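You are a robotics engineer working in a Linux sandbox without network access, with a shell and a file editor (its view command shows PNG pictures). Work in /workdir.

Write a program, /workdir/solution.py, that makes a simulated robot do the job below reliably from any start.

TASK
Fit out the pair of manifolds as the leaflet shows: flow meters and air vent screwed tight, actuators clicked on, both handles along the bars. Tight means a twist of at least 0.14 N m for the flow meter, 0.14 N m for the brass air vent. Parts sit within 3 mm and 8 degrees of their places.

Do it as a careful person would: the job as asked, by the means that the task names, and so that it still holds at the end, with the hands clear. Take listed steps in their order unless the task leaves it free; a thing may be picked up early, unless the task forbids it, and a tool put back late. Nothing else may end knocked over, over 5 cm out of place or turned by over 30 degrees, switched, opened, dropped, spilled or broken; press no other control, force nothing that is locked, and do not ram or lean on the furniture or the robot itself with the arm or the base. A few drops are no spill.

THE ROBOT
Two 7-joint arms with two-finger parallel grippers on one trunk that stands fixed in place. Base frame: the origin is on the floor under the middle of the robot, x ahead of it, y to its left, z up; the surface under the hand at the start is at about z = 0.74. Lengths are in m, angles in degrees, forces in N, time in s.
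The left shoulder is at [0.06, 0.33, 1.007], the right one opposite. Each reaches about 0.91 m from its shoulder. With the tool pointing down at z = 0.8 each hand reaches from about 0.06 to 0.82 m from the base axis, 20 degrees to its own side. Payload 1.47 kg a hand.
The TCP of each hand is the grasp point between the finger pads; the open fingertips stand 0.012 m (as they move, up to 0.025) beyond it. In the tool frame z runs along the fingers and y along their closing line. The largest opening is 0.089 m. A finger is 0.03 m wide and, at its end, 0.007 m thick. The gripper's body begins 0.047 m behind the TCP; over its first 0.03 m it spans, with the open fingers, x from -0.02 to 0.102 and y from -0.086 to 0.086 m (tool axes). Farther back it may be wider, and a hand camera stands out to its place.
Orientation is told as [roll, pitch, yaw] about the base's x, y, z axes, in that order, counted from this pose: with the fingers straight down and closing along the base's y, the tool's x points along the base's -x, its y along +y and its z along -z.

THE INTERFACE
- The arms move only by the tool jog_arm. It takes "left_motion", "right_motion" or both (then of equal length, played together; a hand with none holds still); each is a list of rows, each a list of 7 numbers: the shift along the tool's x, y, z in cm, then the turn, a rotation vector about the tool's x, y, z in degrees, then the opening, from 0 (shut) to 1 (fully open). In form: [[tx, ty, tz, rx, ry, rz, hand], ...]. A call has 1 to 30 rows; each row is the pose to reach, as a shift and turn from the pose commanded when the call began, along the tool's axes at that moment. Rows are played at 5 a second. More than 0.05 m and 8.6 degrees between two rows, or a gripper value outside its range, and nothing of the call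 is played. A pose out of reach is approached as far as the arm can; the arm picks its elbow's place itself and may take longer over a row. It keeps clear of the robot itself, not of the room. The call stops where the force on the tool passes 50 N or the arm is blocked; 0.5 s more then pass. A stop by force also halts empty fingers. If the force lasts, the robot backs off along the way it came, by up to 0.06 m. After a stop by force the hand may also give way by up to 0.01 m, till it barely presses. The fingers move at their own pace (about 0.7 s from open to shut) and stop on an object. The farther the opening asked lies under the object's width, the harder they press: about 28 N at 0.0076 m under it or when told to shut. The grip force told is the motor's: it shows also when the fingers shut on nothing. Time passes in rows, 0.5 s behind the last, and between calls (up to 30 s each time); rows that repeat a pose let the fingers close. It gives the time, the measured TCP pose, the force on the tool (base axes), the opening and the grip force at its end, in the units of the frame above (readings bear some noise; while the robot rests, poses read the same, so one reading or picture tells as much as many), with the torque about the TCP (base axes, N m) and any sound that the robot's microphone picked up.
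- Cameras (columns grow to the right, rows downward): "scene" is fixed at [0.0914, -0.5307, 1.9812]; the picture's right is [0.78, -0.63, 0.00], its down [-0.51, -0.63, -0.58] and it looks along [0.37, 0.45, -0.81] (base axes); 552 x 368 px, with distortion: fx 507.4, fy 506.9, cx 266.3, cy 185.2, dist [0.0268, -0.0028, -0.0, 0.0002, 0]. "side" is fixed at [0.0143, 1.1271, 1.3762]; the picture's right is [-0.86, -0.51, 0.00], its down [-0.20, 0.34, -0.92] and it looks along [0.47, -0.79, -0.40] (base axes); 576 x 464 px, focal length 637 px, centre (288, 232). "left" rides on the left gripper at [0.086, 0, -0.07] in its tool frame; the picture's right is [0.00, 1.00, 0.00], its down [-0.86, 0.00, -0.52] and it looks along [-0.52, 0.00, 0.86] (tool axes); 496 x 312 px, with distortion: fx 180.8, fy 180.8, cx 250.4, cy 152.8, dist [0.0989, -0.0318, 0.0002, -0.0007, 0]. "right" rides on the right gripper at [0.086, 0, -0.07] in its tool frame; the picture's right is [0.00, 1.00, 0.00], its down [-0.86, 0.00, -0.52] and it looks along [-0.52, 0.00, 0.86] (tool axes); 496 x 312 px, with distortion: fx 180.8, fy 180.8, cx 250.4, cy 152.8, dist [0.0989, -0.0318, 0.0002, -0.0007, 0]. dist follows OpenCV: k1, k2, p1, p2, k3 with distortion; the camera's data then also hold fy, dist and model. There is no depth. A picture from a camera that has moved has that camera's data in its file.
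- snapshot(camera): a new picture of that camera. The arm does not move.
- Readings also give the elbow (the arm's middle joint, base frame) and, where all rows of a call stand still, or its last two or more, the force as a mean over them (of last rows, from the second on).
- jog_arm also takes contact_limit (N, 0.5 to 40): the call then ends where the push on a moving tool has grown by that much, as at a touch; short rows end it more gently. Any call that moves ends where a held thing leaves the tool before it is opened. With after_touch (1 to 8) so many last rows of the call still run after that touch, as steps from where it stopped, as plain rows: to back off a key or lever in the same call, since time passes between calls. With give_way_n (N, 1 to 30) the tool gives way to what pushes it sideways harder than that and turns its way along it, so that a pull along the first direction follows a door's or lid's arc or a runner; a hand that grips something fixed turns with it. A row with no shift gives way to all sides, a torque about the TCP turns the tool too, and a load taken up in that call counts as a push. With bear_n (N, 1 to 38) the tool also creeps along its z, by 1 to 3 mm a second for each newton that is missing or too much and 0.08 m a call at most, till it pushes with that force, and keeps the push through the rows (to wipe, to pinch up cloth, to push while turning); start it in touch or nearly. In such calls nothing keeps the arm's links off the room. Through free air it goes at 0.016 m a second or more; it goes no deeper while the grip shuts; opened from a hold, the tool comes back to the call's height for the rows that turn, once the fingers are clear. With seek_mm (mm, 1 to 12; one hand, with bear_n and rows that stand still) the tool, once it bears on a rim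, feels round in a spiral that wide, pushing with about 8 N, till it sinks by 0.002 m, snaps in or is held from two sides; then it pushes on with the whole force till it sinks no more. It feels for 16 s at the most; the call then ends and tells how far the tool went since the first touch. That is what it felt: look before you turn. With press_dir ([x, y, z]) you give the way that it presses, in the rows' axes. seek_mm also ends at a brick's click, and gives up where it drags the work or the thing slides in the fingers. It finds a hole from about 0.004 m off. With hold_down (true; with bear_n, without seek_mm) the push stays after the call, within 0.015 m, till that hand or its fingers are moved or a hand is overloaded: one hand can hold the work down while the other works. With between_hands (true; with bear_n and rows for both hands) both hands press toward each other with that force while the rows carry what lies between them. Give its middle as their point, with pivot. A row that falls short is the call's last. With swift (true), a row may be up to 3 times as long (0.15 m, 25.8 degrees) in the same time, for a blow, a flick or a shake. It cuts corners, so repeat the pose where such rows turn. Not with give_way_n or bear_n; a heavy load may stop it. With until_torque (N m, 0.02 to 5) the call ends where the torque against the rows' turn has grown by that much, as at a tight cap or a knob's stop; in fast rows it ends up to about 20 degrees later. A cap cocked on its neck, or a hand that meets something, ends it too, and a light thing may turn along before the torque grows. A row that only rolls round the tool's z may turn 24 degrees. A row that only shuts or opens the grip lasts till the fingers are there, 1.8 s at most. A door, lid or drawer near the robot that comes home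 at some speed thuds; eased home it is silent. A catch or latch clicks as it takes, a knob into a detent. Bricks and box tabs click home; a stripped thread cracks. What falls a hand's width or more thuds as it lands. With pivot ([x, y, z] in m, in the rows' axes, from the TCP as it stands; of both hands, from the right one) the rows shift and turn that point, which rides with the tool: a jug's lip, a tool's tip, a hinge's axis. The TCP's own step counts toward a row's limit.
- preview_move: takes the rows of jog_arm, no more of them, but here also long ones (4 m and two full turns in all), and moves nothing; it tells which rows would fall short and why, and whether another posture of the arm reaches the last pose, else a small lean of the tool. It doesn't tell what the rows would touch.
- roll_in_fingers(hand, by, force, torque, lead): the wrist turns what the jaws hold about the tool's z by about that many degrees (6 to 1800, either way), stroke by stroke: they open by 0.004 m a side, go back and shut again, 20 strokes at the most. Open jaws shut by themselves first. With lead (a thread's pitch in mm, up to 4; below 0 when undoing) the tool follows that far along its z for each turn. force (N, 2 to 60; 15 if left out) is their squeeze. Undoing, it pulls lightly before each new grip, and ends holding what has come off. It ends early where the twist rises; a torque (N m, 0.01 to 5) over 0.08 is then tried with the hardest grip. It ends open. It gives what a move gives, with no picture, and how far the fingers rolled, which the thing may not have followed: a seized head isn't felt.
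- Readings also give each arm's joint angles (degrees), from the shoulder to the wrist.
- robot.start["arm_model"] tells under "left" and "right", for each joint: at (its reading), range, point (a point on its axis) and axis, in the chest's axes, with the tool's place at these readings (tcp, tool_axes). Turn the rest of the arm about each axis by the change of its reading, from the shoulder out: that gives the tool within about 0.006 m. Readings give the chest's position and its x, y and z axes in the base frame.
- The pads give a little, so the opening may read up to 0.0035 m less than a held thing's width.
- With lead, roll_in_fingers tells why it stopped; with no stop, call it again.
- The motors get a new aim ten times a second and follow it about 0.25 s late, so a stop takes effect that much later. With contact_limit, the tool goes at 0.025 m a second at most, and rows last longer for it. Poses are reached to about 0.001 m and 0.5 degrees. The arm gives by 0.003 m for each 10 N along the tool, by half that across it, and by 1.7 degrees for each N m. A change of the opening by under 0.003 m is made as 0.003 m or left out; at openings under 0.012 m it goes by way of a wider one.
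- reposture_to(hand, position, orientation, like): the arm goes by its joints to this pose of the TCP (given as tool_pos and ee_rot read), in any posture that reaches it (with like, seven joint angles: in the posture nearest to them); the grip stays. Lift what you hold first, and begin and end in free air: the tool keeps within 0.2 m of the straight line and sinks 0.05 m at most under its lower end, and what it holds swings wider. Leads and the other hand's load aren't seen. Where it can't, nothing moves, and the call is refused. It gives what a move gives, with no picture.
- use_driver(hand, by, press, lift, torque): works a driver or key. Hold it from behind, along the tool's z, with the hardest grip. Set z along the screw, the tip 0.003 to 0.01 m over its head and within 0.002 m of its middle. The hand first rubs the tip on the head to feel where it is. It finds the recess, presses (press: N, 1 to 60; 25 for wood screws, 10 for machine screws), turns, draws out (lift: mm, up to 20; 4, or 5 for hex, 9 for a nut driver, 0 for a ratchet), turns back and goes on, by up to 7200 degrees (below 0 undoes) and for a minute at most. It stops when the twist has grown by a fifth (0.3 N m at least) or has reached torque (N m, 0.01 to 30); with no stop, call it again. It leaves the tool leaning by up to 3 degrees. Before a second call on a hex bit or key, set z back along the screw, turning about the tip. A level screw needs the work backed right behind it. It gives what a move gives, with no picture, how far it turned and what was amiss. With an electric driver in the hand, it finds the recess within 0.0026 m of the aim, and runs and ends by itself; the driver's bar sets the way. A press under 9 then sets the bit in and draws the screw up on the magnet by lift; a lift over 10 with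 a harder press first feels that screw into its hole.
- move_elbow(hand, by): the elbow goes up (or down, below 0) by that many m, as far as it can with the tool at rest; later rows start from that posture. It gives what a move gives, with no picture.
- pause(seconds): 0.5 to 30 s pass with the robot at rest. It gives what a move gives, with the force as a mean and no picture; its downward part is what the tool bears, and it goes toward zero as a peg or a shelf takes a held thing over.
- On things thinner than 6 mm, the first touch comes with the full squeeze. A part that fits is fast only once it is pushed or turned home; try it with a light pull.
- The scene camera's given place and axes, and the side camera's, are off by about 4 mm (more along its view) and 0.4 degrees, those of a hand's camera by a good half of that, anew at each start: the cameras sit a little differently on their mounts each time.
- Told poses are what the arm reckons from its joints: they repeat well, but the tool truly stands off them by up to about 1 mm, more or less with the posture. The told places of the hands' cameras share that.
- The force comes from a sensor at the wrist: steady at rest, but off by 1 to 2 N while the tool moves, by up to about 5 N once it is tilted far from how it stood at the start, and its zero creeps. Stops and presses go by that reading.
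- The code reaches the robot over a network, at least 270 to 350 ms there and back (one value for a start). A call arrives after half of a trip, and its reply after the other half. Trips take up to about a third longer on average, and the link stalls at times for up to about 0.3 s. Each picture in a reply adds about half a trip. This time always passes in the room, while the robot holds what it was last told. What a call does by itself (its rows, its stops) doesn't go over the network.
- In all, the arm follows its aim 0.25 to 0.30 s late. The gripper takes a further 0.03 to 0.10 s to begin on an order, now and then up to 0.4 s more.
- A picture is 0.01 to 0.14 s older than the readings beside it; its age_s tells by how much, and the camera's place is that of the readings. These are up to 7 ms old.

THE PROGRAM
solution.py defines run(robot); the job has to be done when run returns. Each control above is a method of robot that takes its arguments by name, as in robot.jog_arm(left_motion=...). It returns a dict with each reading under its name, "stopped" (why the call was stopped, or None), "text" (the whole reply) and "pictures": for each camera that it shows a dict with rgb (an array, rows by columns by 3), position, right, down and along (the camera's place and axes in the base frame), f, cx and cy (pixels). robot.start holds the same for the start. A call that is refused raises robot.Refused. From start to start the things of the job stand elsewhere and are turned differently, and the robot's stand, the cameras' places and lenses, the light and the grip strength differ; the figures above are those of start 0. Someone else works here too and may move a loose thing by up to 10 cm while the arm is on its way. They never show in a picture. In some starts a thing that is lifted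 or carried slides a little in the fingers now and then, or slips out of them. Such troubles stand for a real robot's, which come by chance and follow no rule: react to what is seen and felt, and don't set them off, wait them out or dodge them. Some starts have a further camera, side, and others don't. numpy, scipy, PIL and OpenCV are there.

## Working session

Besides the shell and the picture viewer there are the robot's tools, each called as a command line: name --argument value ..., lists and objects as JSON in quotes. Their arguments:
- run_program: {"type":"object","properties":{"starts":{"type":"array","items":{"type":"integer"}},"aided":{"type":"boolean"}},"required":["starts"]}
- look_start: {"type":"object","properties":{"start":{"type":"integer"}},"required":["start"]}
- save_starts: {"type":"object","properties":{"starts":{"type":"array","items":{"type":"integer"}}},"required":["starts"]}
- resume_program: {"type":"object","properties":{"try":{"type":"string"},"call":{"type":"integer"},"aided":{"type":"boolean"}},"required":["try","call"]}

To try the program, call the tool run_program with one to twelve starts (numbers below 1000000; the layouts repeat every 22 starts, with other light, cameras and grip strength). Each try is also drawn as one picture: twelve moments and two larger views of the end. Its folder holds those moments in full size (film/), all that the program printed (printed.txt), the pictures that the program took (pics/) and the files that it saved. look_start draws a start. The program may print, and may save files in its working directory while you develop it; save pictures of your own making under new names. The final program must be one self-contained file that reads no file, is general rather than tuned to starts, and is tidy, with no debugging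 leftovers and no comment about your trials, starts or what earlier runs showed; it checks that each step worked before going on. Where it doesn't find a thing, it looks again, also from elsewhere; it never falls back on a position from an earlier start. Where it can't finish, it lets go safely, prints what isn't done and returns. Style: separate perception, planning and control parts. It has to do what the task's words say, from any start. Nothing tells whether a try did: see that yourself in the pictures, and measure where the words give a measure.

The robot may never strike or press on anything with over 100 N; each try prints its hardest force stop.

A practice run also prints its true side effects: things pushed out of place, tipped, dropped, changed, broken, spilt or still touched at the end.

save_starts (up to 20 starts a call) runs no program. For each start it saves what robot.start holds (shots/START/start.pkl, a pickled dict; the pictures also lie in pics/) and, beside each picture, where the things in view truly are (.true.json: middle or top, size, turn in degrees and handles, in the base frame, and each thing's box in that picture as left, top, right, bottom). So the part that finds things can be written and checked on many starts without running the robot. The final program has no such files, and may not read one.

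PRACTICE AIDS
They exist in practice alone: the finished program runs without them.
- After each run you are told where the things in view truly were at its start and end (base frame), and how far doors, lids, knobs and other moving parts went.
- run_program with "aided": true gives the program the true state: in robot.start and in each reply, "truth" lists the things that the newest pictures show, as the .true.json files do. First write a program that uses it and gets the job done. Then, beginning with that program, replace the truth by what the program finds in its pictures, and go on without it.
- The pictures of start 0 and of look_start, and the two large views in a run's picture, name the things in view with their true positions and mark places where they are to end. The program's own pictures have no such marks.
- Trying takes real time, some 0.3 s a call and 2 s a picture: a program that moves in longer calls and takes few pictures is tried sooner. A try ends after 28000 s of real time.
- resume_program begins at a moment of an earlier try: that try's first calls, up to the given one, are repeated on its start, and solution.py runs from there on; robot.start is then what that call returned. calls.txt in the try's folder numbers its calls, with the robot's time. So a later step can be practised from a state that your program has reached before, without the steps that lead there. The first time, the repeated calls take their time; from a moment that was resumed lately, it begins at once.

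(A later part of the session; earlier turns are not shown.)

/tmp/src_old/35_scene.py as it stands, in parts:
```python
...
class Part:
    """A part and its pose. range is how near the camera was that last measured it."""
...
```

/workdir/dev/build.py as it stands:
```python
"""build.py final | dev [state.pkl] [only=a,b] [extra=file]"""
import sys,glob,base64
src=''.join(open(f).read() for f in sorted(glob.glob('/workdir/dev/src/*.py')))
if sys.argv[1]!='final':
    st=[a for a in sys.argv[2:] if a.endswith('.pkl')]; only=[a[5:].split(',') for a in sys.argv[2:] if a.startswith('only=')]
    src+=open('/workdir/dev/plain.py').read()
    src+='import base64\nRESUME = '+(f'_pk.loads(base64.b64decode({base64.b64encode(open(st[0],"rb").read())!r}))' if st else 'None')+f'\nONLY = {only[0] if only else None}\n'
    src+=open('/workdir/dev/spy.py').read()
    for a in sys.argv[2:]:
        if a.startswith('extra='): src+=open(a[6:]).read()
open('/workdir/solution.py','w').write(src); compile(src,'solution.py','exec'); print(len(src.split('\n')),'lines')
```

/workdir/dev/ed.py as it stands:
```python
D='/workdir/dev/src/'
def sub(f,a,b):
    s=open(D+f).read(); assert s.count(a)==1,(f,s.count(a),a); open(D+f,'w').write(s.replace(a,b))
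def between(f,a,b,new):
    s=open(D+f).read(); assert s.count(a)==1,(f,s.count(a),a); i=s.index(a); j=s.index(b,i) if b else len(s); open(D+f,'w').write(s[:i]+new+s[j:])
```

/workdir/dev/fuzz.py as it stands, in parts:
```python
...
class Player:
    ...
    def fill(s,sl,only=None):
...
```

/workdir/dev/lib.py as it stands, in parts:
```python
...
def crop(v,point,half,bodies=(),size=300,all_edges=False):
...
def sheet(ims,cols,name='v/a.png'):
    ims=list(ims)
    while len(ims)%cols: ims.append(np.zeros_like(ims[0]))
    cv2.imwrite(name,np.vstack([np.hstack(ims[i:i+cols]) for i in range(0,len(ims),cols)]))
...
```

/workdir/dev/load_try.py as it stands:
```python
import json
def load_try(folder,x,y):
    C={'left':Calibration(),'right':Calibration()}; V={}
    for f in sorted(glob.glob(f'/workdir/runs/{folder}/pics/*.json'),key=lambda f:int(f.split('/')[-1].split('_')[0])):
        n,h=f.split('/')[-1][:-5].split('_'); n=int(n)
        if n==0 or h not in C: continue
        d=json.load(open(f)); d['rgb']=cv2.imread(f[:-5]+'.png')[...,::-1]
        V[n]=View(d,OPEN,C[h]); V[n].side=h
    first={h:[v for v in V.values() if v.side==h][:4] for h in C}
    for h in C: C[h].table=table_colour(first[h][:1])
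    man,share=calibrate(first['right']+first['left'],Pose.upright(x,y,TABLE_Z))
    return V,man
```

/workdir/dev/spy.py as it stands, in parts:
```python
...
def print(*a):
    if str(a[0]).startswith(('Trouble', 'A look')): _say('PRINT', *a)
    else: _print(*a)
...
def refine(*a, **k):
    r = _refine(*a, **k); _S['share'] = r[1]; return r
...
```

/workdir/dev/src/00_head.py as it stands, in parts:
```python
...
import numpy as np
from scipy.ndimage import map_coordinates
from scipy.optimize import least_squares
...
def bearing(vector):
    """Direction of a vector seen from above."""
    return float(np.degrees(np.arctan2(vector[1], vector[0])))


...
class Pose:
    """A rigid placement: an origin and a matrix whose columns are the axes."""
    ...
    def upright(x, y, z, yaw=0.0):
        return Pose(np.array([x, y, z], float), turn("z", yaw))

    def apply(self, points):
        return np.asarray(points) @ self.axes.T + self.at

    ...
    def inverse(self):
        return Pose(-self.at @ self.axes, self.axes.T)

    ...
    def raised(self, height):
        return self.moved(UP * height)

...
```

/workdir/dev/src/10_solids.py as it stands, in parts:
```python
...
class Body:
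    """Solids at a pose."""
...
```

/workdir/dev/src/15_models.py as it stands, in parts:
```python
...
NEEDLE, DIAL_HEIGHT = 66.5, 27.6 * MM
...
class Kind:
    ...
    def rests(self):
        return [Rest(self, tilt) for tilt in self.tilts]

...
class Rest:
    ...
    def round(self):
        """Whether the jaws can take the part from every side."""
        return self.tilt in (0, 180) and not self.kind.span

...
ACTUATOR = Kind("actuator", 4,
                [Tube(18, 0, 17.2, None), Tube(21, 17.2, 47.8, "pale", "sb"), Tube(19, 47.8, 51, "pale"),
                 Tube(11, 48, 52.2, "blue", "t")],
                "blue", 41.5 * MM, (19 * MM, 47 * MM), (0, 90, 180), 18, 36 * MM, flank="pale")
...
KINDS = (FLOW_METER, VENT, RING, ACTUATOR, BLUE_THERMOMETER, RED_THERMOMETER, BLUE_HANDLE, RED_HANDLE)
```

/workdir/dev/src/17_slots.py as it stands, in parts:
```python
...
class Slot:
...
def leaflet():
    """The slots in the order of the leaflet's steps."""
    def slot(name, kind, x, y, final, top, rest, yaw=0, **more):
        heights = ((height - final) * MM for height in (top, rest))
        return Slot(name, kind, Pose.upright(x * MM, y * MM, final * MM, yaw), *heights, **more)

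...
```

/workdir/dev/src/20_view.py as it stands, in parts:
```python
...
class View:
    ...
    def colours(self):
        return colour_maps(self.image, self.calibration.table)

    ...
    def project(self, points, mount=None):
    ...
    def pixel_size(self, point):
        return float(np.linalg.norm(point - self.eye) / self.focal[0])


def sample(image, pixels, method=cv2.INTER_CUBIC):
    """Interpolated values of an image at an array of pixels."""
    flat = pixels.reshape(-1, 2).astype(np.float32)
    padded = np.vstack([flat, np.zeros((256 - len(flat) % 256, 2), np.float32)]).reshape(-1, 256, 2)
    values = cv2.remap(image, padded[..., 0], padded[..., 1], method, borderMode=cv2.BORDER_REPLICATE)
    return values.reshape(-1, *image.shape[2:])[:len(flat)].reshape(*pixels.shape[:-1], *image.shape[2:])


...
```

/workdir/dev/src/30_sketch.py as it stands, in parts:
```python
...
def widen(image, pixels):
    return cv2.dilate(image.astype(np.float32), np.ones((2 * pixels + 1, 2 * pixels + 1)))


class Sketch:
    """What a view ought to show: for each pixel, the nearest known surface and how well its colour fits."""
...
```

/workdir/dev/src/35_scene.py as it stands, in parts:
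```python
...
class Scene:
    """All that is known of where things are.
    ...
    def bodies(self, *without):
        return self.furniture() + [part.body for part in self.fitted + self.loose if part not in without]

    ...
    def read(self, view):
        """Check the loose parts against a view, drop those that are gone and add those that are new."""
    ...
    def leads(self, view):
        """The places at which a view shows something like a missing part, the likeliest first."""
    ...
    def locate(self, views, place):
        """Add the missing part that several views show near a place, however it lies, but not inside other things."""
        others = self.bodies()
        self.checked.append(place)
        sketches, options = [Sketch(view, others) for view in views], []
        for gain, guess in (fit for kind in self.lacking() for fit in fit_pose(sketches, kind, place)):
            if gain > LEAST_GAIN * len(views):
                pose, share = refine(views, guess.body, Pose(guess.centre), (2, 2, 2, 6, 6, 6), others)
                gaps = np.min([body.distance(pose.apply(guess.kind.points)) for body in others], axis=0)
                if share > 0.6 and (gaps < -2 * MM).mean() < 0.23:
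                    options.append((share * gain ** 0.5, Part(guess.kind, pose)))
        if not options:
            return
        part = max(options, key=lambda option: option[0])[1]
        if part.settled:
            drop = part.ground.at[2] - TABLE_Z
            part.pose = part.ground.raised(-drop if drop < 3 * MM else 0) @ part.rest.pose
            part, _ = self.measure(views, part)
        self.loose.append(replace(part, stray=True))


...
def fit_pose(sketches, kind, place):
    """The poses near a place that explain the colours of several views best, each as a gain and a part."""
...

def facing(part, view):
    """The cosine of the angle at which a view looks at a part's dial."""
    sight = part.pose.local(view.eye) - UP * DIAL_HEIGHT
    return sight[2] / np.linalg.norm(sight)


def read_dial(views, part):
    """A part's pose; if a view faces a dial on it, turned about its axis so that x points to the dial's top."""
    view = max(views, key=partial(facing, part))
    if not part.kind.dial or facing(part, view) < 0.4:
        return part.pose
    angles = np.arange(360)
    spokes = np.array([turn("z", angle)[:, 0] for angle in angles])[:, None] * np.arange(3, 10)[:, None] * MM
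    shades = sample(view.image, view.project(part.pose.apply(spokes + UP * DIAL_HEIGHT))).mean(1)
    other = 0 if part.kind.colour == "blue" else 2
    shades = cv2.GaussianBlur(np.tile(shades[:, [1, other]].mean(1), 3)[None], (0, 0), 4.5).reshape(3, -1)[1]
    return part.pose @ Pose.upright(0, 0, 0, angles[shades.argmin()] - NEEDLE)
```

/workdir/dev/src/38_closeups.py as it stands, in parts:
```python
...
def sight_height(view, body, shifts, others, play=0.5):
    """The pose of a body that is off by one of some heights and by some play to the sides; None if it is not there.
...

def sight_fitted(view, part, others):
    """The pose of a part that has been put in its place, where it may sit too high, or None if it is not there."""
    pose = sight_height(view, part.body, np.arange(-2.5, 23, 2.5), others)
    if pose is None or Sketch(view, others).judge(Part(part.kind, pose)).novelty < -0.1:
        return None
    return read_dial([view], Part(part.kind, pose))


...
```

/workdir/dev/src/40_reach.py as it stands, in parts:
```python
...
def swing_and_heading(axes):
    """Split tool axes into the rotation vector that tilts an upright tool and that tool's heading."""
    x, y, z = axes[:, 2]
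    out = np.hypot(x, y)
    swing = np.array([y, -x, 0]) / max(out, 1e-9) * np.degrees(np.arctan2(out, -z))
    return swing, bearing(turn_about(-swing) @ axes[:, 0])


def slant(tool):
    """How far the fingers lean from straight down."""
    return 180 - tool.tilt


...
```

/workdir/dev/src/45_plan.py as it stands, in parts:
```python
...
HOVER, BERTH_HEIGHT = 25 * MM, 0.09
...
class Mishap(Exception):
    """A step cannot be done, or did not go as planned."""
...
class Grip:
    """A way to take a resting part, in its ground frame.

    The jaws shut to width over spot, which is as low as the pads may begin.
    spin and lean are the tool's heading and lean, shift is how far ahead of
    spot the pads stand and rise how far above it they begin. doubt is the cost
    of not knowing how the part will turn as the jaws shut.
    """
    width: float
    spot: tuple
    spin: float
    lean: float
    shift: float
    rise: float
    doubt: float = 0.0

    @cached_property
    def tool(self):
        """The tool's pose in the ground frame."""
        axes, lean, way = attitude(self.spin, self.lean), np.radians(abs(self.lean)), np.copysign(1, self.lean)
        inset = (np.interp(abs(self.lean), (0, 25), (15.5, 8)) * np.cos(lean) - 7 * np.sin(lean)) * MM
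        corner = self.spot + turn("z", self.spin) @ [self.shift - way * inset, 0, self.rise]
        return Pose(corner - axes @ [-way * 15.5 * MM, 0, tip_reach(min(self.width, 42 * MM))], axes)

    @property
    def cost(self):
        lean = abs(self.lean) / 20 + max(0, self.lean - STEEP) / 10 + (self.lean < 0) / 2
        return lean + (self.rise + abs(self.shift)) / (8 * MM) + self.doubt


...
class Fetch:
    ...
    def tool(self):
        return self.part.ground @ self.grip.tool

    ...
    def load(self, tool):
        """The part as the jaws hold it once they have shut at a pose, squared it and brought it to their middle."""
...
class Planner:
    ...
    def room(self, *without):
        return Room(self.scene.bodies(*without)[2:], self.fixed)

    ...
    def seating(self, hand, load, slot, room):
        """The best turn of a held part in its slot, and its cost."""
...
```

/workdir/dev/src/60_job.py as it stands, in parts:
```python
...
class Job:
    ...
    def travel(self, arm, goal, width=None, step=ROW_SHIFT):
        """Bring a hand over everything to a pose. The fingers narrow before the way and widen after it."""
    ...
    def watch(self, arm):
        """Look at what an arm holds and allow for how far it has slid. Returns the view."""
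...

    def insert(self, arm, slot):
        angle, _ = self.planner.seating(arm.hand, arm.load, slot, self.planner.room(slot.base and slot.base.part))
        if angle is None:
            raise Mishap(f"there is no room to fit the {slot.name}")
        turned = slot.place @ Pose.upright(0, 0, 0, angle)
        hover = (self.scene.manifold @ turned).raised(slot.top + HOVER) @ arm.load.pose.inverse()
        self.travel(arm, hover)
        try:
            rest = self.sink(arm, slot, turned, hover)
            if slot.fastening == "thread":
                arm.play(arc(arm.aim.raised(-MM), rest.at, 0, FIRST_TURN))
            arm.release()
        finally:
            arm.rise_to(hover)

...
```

```bash
cd /workdir; export OMP_NUM_THREADS=1; python - <<'E'
exec(open('dev/ed.py').read())
sub('00_head.py','from scipy.ndimage import map_coordinates','from scipy.ndimage import gaussian_filter1d, map_coordinates')
sub('35_scene.py','''    shades = cv2.GaussianBlur(np.tile(shades[:, [1, other]].mean(1), 3)[None], (0, 0), 4.5).reshape(3, -1)[1]
    return part.pose @ Pose.upright(0, 0, 0, angles[shades.argmin()] - NEEDLE)
''','''    fine, broad = (gaussian_filter1d(shades[:, [1, other]].mean(1), blur, mode="wrap") for blur in (4.5, 20))
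    return part.pose @ Pose.upright(0, 0, 0, angles[(fine / (broad + 1)).argmin()] - NEEDLE)
''')
sub('45_plan.py','''    @cached_property
    def points(self):
        return self.pose.apply(self.kind.points)

    def key(self):''','''    def turned(self, degrees):
        spin = Pose.upright(0, 0, 0, degrees)
        return replace(self, pose=self.pose @ spin, shown=self.shown @ spin)

    @cached_property
    def points(self):
        return self.pose.apply(self.kind.points)

    def key(self):''')
between('60_job.py','    def insert(self, arm, slot):','        try:\n            rest = self.sink','''    def hover(self, arm, slot):
        """Bring a held part over its slot. Returns its place there, as it is turned, and the tool's pose."""
        angle, _ = self.planner.seating(arm.hand, arm.load, slot, self.planner.room(slot.base and slot.base.part))
        if angle is None:
            raise Mishap(f"there is no room to fit the {slot.name}")
        turned = slot.place @ Pose.upright(0, 0, 0, angle)
        hover = (self.scene.manifold @ turned).raised(slot.top + HOVER) @ arm.load.pose.inverse()
        self.travel(arm, hover)
        return turned, hover

    def insert(self, arm, slot):
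        turned, hover = self.hover(arm, slot)
        if slot.kind.dial:
            view = self.watch(arm)
            arm.load = arm.load.turned(sight_turn(view, Part(slot.kind, view.tool @ arm.load.shown)))
            turned, hover = self.hover(arm, slot)
''')
sub('38_closeups.py','''def sight_fitted(view, part, others):''','''def sight_turn(view, part):
    """The small angle by which a held part's dial shows it to be turned from its supposed pose."""
    pose = sight_height(view, part.body, (0,), ())
    angle = (pose.inverse() @ read_dial([view], Part(part.kind, pose))).yaw if pose else 0.0
    return angle if abs(angle) < 15 else 0.0


def sight_fitted(view, part, others):''')
E
cat runs/035_start95/printed.txt; awk '{print}' runs/035_start95/calls.txt | tail -3; ls runs/035_start95/pics | grep png | sort -n | tr '\n' ' '
```

```text
Trouble: the actuator is not seen where it was held
All parts are fitted.
877 1905.5 s snapshot
878 1909.6 s jog_arm
879 1911.2 s reposture_to
000_left.png 000_right.png 000_scene.png 000_side.png 005_right.png 008_right.png 010_right.png 013_right.png 015_right.png 018_right.png 023_left.png 025_left.png 028_left.png 030_left.png 033_left.png 035_left.png 038_left.png 040_left.png 045_right.png 049_right.png 053_right.png 060_right.png 067_right.png 076_left.png 137_right.png 140_right.png 144_right.png 149_right.png 153_right.png 158_right.png 165_left.png 221_right.png 224_right.png 227_right.png 232_right.png 239_right.png 243_right.png 378_right.png 381_right.png 384_right.png 389_right.png 395_right.png 402_right.png 453_right.png 457_right.png 460_right.png 465_right.png 471_right.png 475_right.png 527_left.png 530_left.png 533_left.png 539_left.png 544_left.png 548_left.png 551_left.png 554_left.png 557_left.png 562_left.png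 569_left.png 573_left.png 576_left.png 579_left.png 585_left.png 591_left.png 594_left.png 599_left.png 602_left.png 608_left.png 612_left.png 616_left.png 619_left.png 622_left.png 625_left.png 631_left.png 636_left.png 652_left.png 655_left.png 658_left.png 663_left.png 669_left.png 683_left.png 686_left.png 689_left.png 694_left.png 703_left.png 705_left.png 708_left.png 710_left.png 713_left.png 730_left.png 732_left.png 735_left.png 737_left.png 739_left.png 741_left.png 743_left.png 745_left.png 749_left.png 767_left.png 769_left.png 771_left.png 773_left.png 777_left.png 780_left.png 783_left.png 789_left.png 794_left.png 812_left.png 816_left.png 819_left.png 827_left.png 830_left.png 835_left.png 853_right.png 856_right.png 859_right.png 865_right.png 870_right.png 876_right.png 879_right.png 882_right.png 890_right.png 895_right.png 901_left.png 904_left.png 907_left.png 912_left.png 915_left.png 920_left.png 923_left.png 926_left.png 929_left.png 935_left.png 938_left.png 943_left.png 
```

```bash
cd /workdir; python - <<'E'
import cv2,numpy as np
ims=[]
for n in (683,686,689,694,703,705,708,713,730,749,767,777):
    im=cv2.imread(f'runs/035_start95/pics/{n}_left.png'); cv2.putText(im,str(n),(4,18),0,0.6,(0,255,255),2); ims.append(im)
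cv2.imwrite('v/a.png',np.vstack([np.hstack(ims[i:i+3]) for i in range(0,12,3)]))
E
```

```text
(no output)
```

View /workdir/v/a.png

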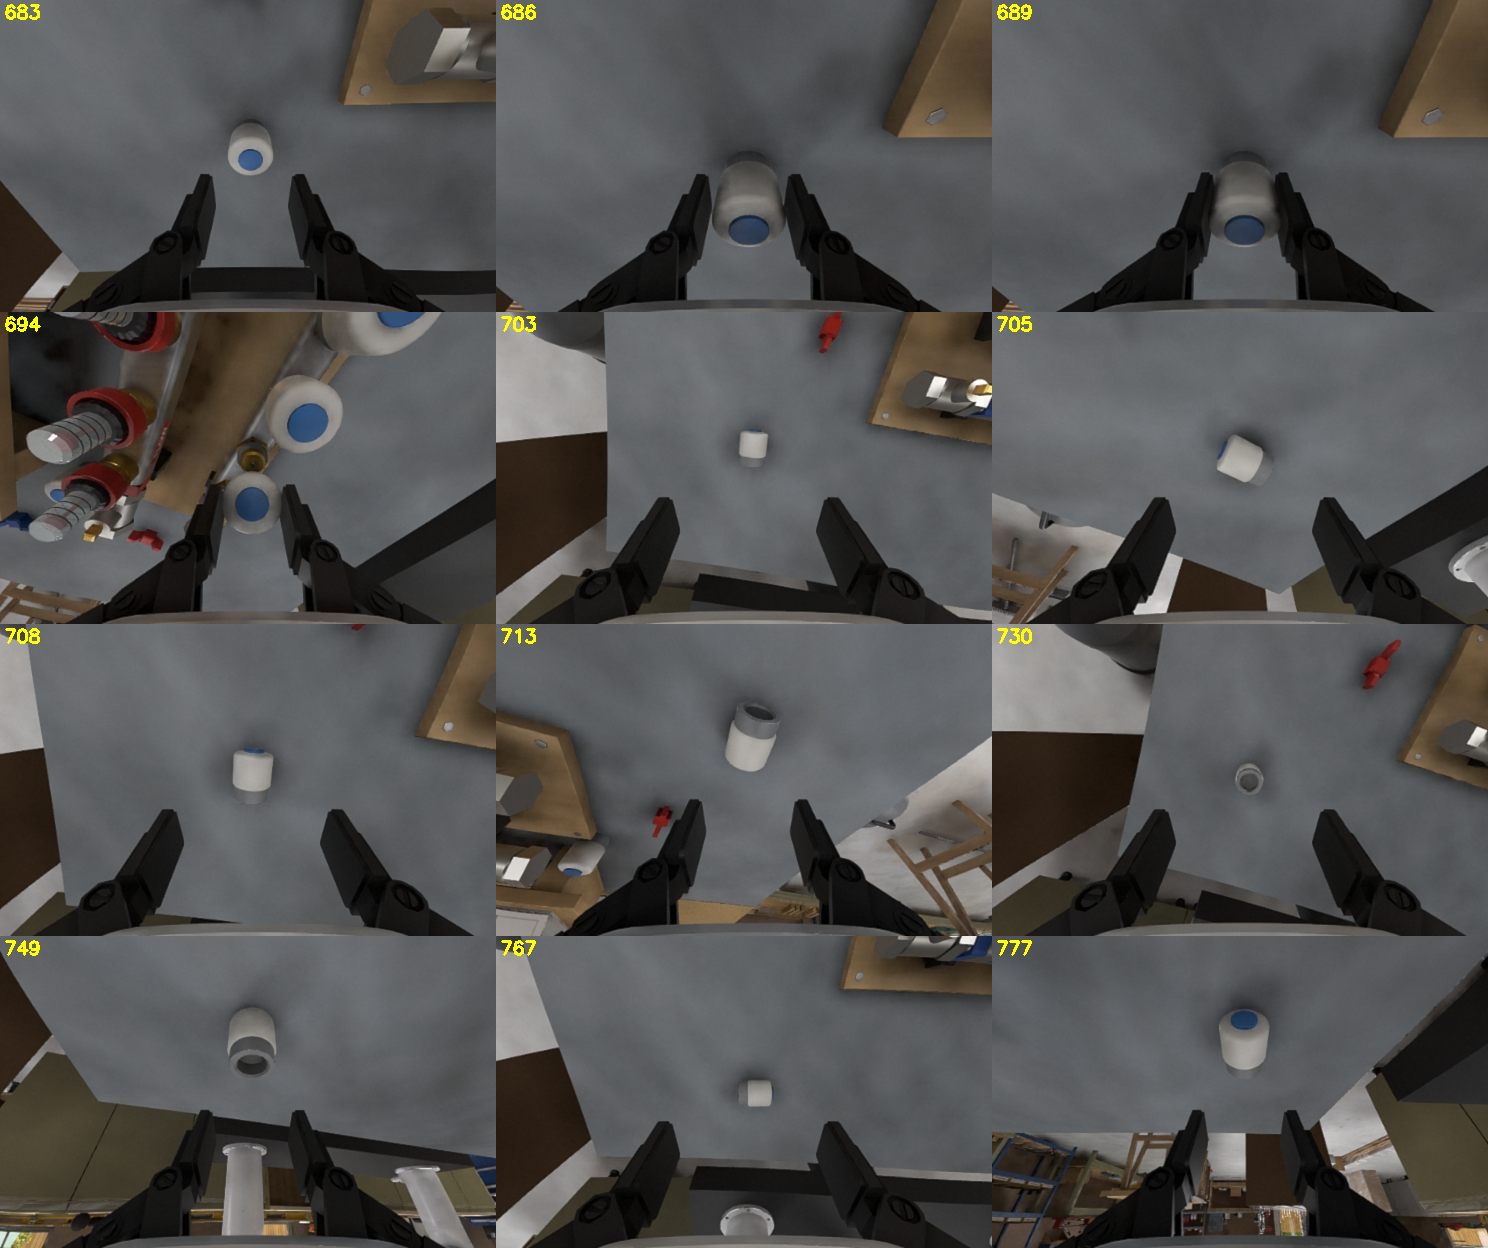

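```bash
cd /workdir; export OMP_NUM_THREADS=1; python dev/build.py final; python dev/lint.py; cat > /tmp/k7.py <<'E'
exec(open('/workdir/dev/fuzz.py').read()); exec(open('/workdir/dev/load_try.py').read())
at,ax,_,_=pickle.load(open(f'/tmp/cal{22+95%22}.pkl','rb'))
V,man=load_try('035_start95',at[0],at[1])
for k in (703,705,708,710,713,730,749,767,777): 
    sw,h=swing_and_heading(V[k].tool.axes); print(k,V[k].tool.at.round(3),'lean %.0f heading %.0f'%(slant(V[k].tool),h))
S=Scene(man); S.upset=True; slots=leaflet()
for sl in slots[:11]: sl.part=Part(sl.kind,man@sl.place); S.fitted.append(sl.part)
for k in KINDS[4:]: S.fitted.append(Part(k,Pose(np.array([0,0,-5.]))))
p=S.leads(V[703])[0]; S.locate([V[k] for k in (705,708,710)],p)
q=S.loose[0]; print(q.pose.at,q.pose.tilt,bearing(q.pose.axes[:,2]))
P=Player(S); P.fill(slots[11],True); print(P.out)
E
python /tmp/k7.py
```

```text
2488 lines
undefined []
attrs ['Refused', 'x']
unused []
long []
703 [0.477 0.408 0.949] lean 17 heading 11
705 [0.502 0.392 0.862] lean 0 heading -56
708 [0.485 0.401 0.862] lean 14 heading 10
710 [0.498 0.416 0.862] lean 0 heading 75
713 [0.506 0.403 0.858] lean 10 heading -160
730 [0.468 0.463 0.948] lean 19 heading 18
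749 [0.47  0.454 0.861] lean 25 heading 19
767 [0.458 0.353 0.944] lean 8 heading 3
777 [0.412 0.326 0.861] lean 25 heading -87
[0.53511689 0.40552798 0.76090887] 89.96682952026978 -174.87019475574397
['a2:l-10R15>STAGE(l70 t10>0)', 'a2:l0']
```

```bash
cd /workdir; export OMP_NUM_THREADS=1; cat > /tmp/k8.py <<'E'
exec(open('/workdir/dev/fuzz.py').read()); exec(open('/workdir/dev/load_try.py').read())
at,ax,_,_=pickle.load(open(f'/tmp/cal{22+95%22}.pkl','rb'))
V,man=load_try('035_start95',at[0],at[1])
S=Scene(man); S.upset=True; slots=leaflet()
for sl in slots[:11]: sl.part=Part(sl.kind,man@sl.place); S.fitted.append(sl.part)
for k in KINDS[4:]: S.fitted.append(Part(k,Pose(np.array([0,0,-5.]))))
ims=[]
for lead,ks in ((703,(705,708,710)),(767,(769,771,773)),(730,(741,743,745))):
    L=S.leads(V[lead]); print(np.round(L,3)); place=L[0]; views=[V[k] for k in ks]; others=S.bodies()
    sk=[Sketch(v,others) for v in views]; opts=[]
    for gain,guess in fit_pose(sk,ACTUATOR,place):
        pose, share = refine(views, guess.body, Pose(guess.centre), (2, 2, 2, 6, 6, 6), others)
        print('  gain %.0f share %.2f score %.1f tilt %.0f bearing %.0f'%(gain,share,share*max(gain,0)**.5,pose.tilt,bearing(pose.axes[:,2])),pose.apply(ACTUATOR.centre).round(3)); opts.append((share*max(gain,0)**.5,pose))
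    pose=max(opts,key=lambda o:o[0])[1]
    for v in views:
        ims.append(crop(v,pose.apply(ACTUATOR.centre),0.05,[Body(ACTUATOR.solids,pose)],300,True))
    for v in views:
        c=v.project(pose.apply(ACTUATOR.centre)); r=0.05/v.pixel_size(pose.at); sc=300/(2*r); A=np.array([[sc,0,150-sc*c[0]],[0,sc,150-sc*c[1]]])
        ims.append(cv2.warpAffine((255*np.dstack([v.colours['blue'],v.colours['pale'],v.colours['table']])).astype(np.uint8),A,(300,300)))
sheet(ims,6)
E
python /tmp/k8.py
```

```text
[[0.493 0.403 0.77 ]
 [0.508 0.401 0.758]
 [0.597 0.166 0.773]]
  gain 4064 share 0.77 score 48.8 tilt 89 bearing 5 [0.493 0.402 0.76 ]
  gain 3992 share 0.85 score 54.0 tilt 86 bearing -175 [0.508 0.403 0.76 ]
  gain 4013 share 0.76 score 47.9 tilt 90 bearing 5 [0.493 0.402 0.761]
  gain 4013 share 0.76 score 47.9 tilt 90 bearing 5 [0.493 0.402 0.761]
  gain 4067 share 0.77 score 49.1 tilt 89 bearing 5 [0.493 0.402 0.76 ]
  gain 4020 share 0.86 score 54.3 tilt 86 bearing -175 [0.508 0.403 0.76 ]
  gain 4016 share 0.84 score 53.1 tilt 86 bearing -175 [0.508 0.403 0.76 ]
  gain 3863 share 0.57 score 35.3 tilt 79 bearing -180 [0.507 0.403 0.759]
  gain 4013 share 0.82 score 51.7 tilt 87 bearing -175 [0.508 0.403 0.76 ]
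  gain 3819 share 0.75 score 46.4 tilt 89 bearing 5 [0.493 0.402 0.761]
[[0.413 0.325 0.767]]
  gain 3375 share 0.80 score 46.5 tilt 84 bearing -85 [0.41  0.338 0.76 ]
  gain 3330 share 0.81 score 46.5 tilt 84 bearing -85 [0.41  0.338 0.76 ]
  gain 3399 share 0.79 score 45.8 tilt 84 bearing -85 [0.41  0.338 0.76 ]
  gain 3208 share 0.80 score 45.1 tilt 84 bearing -85 [0.41  0.338 0.76 ]
  gain 3310 share 0.79 score 45.5 tilt 84 bearing -85 [0.41  0.338 0.76 ]
  gain 2290 share 0.33 score 15.9 tilt 80 bearing -179 [0.423 0.33  0.765]
  gain 2373 share 0.41 score 19.8 tilt 82 bearing -179 [0.424 0.33  0.765]
  gain 2372 share 0.42 score 20.5 tilt 82 bearing -179 [0.423 0.33  0.764]
  gain 2272 share 0.25 score 12.1 tilt 123 bearing 12 [0.405 0.329 0.773]
  gain 2300 share 0.40 score 19.1 tilt 81 bearing -179 [0.424 0.332 0.767]
[[0.61  0.18  0.771]
 [0.603 0.202 0.78 ]]
  gain 0 share 0.00 score 0.0 tilt 85 bearing 95 [0.64  0.193 0.766]
  gain 0 share 0.00 score 0.0 tilt 116 bearing -109 [0.603 0.21  0.774]
  gain 0 share 0.00 score 0.0 tilt 95 bearing -81 [0.617 0.197 0.769]
  gain 0 share 0.00 score 0.0 tilt 134 bearing 148 [0.622 0.2   0.768]
  gain 0 share 0.00 score 0.0 tilt 174 bearing 21 [0.637 0.174 0.791]
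  gain 0 share 0.00 score 0.0 tilt 130 bearing 107 [0.607 0.213 0.776]
  gain 0 share 0.00 score 0.0 tilt 112 bearing 109 [0.611 0.198 0.769]
  gain 0 share 0.00 score 0.0 tilt 133 bearing 12 [0.625 0.205 0.768]
  gain 0 share 0.00 score 0.0 tilt 47 bearing 168 [0.619 0.202 0.769]
  gain 0 share 0.00 score 0.0 tilt 42 bearing 14 [0.61  0.211 0.77 ]
```

View /workdir/v/a.png

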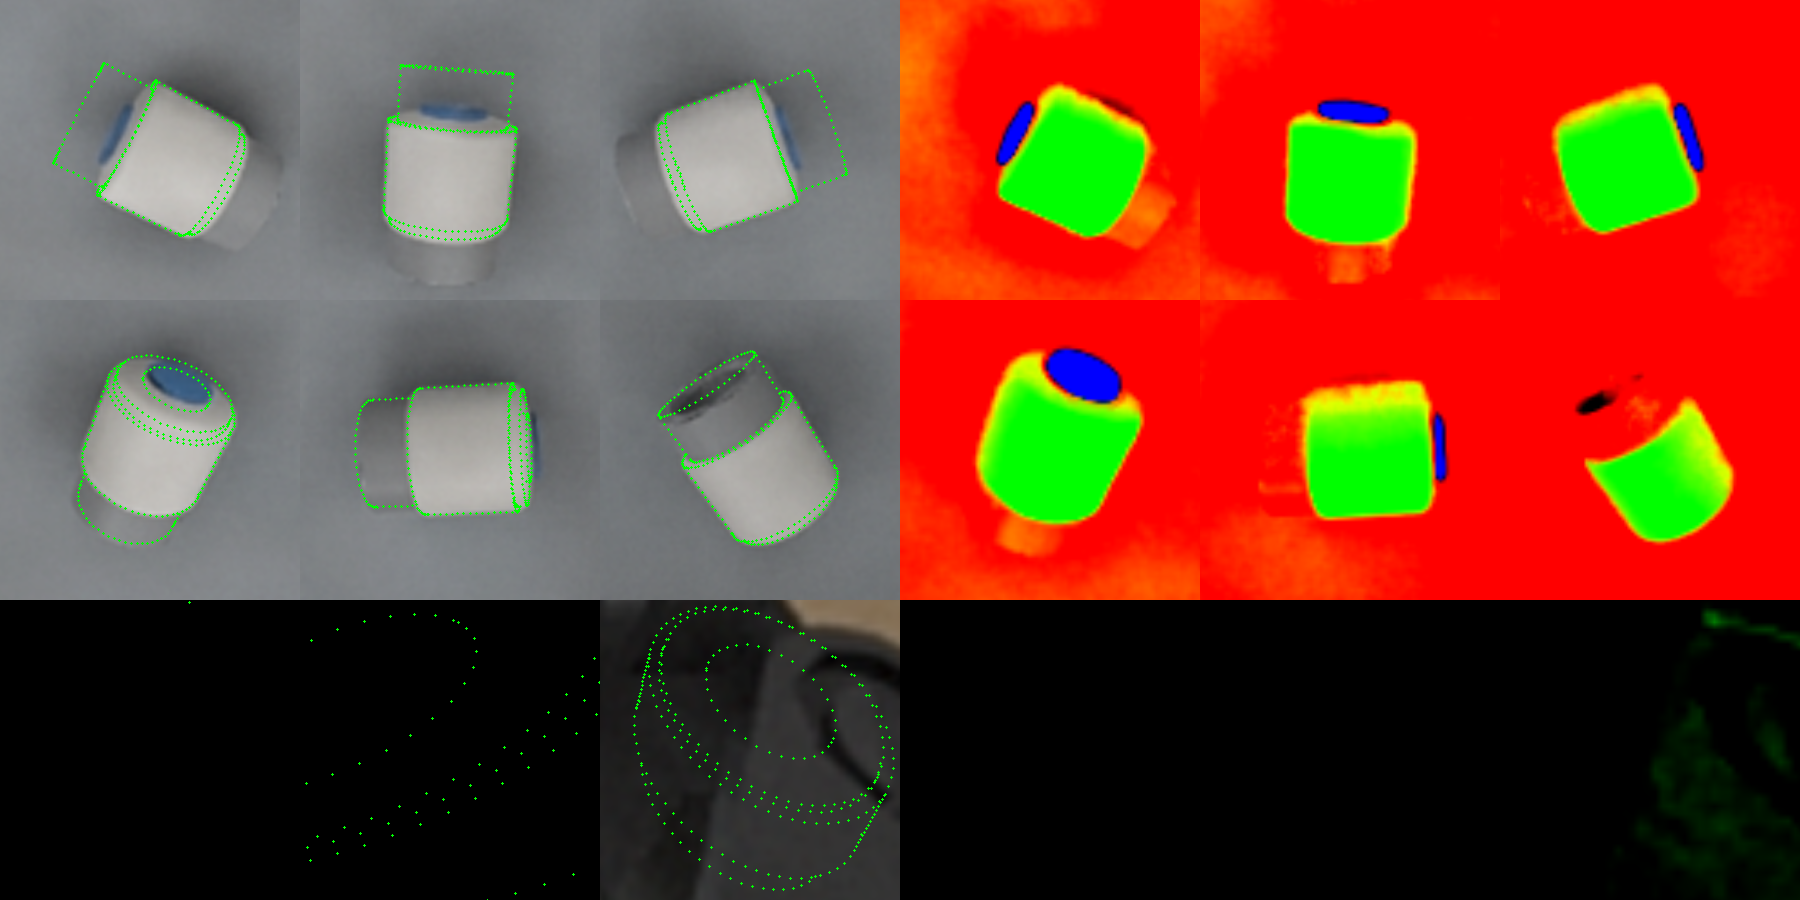

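```bash
cd /workdir; export OMP_NUM_THREADS=1; python - <<'E'
exec(open('dev/ed.py').read())
sub('35_scene.py','''                    options.append((share * gain ** 0.5, Part(guess.kind, pose)))
''','''                    part = Part(guess.kind, pose)
                    options.append((share * gain ** 0.5 * (1 + capped(views, part) / 2), part))
''')
sub('35_scene.py','''def facing(part, view):''','''def capped(views, part):
    """For a part with a flank, the share of some views that show its cap at the right end; else nil."""
    cap = part.pose.apply([part.kind.rests[0].mark])
    shown = (sample(widen(view.colours[part.kind.colour], 3), view.project(cap))[0] for view in views)
    return sum(shown) / len(views) if part.kind.flank else 0.0


def facing(part, view):''')
E
cat > /tmp/k9.py <<'E'
exec(open('/workdir/dev/fuzz.py').read()); exec(open('/workdir/dev/load_try.py').read())
for start,cases in ((95,((703,(705,708,710)),(767,(769,771,773)),(732,(741,743,745)),(741,(741,743,745)))),(97,((708,(710,712,714)),))):
  at,ax,_,_=pickle.load(open(f'/tmp/cal{22+start%22}.pkl','rb'))
  V,man=load_try(f'035_start{start}',at[0],at[1])
  for lead,ks in cases:
    S=Scene(man); S.upset=True; slots=leaflet()
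    for sl in slots[:11]: sl.part=Part(sl.kind,man@sl.place); S.fitted.append(sl.part)
    for k in KINDS[4:]: S.fitted.append(Part(k,Pose(np.array([0,0,-5.]))))
    L=S.leads(V[lead])
    for p in L[:1]: S.locate([V[k] for k in ks],p)
    print(start,lead,np.round(L[:2],3).tolist(),[(q.pose.at.round(3),round(q.pose.tilt),round(bearing(q.pose.axes[:,2]))) for q in S.loose])
    if S.loose: P=Player(S); P.fill(slots[11],True); print('   ',P.out)
E
python /tmp/k9.py; python dev/build.py final; python dev/lint.py
```

```text
95 703 [[0.493, 0.403, 0.77], [0.508, 0.401, 0.758]] [(array([0.467, 0.399, 0.761]), 90, 5)]
    ['a2:l-20>l70']
95 767 [[0.413, 0.325, 0.767]] [(array([0.41 , 0.363, 0.761]), 90, -87)]
    ['a2:l-25>l65']
95 732 [[0.799, 0.249, 0.763], [0.807, 0.255, 0.763]] []
95 741 [[0.472, 0.444, 0.783]] [(array([0.465, 0.452, 0.798]), 180, -19)]
    ['a2:l-25[18s]>STAGE(l65 t90>90)', 'a2:l-25>l65']
97 708 [[0.775, 0.186, 0.766], [0.773, 0.187, 0.772]] [(array([0.773, 0.186, 0.74 ]), 0, -41)]
    ['a2:l-10']
2496 lines
undefined []
attrs ['Refused', 'x']
unused []
long []
```

```bash
cd /workdir; export OMP_NUM_THREADS=1; timeout 560 python dev/fuzz.py normal "[1,7,9,14]"
```

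```text
1 22s f1:r30/l10x105 f2:r20/l20x105 f3:r20/r30x105 f4:r10/r20x105 at:r20/r10x105 l4:l20 l3:l20+7 l2:l40+7b l1:l55b a4:l0 a3:l0 a2:l0 a1:l-7.5 br:r0 rr:r10 be:l0 re:l0
7 19s f1:r30/l10x105 f2:r20/l20x105 f3:r20/r30x105 f4:r10/r20x105 at:r20/r10x105 l4:l20 l3:l20 l2:l30+7 l1:l40b a4:l0 a3:l0 a2:l0 a1:l10b br:r0 rr:r10 be:l30 re:l0
9 23s f1:r30/l10x105 f2:r20/l20x105 f3:r20/r30x105 f4:r10/r20x105 at:r0/r10x105 l4:l20 l3:l20 l2:l30 l1:l50b a4:l0 a3:l0 a2:l0 a1:l-10 br:r0 rr:r0 be:l30 re:l0
14 21s f1:l0/l0x105 f2:l10/l10x105 f3:l10/l10x105 f4:r20/r30x90 at:r10/r20x105 l4:l10 l3:l10 l2:l40b l1:l-5+7 a4:l0 a3:l0 a2:l0 a1:l0 br:r0 rr:r10[5s] be:l10 re:l0
```

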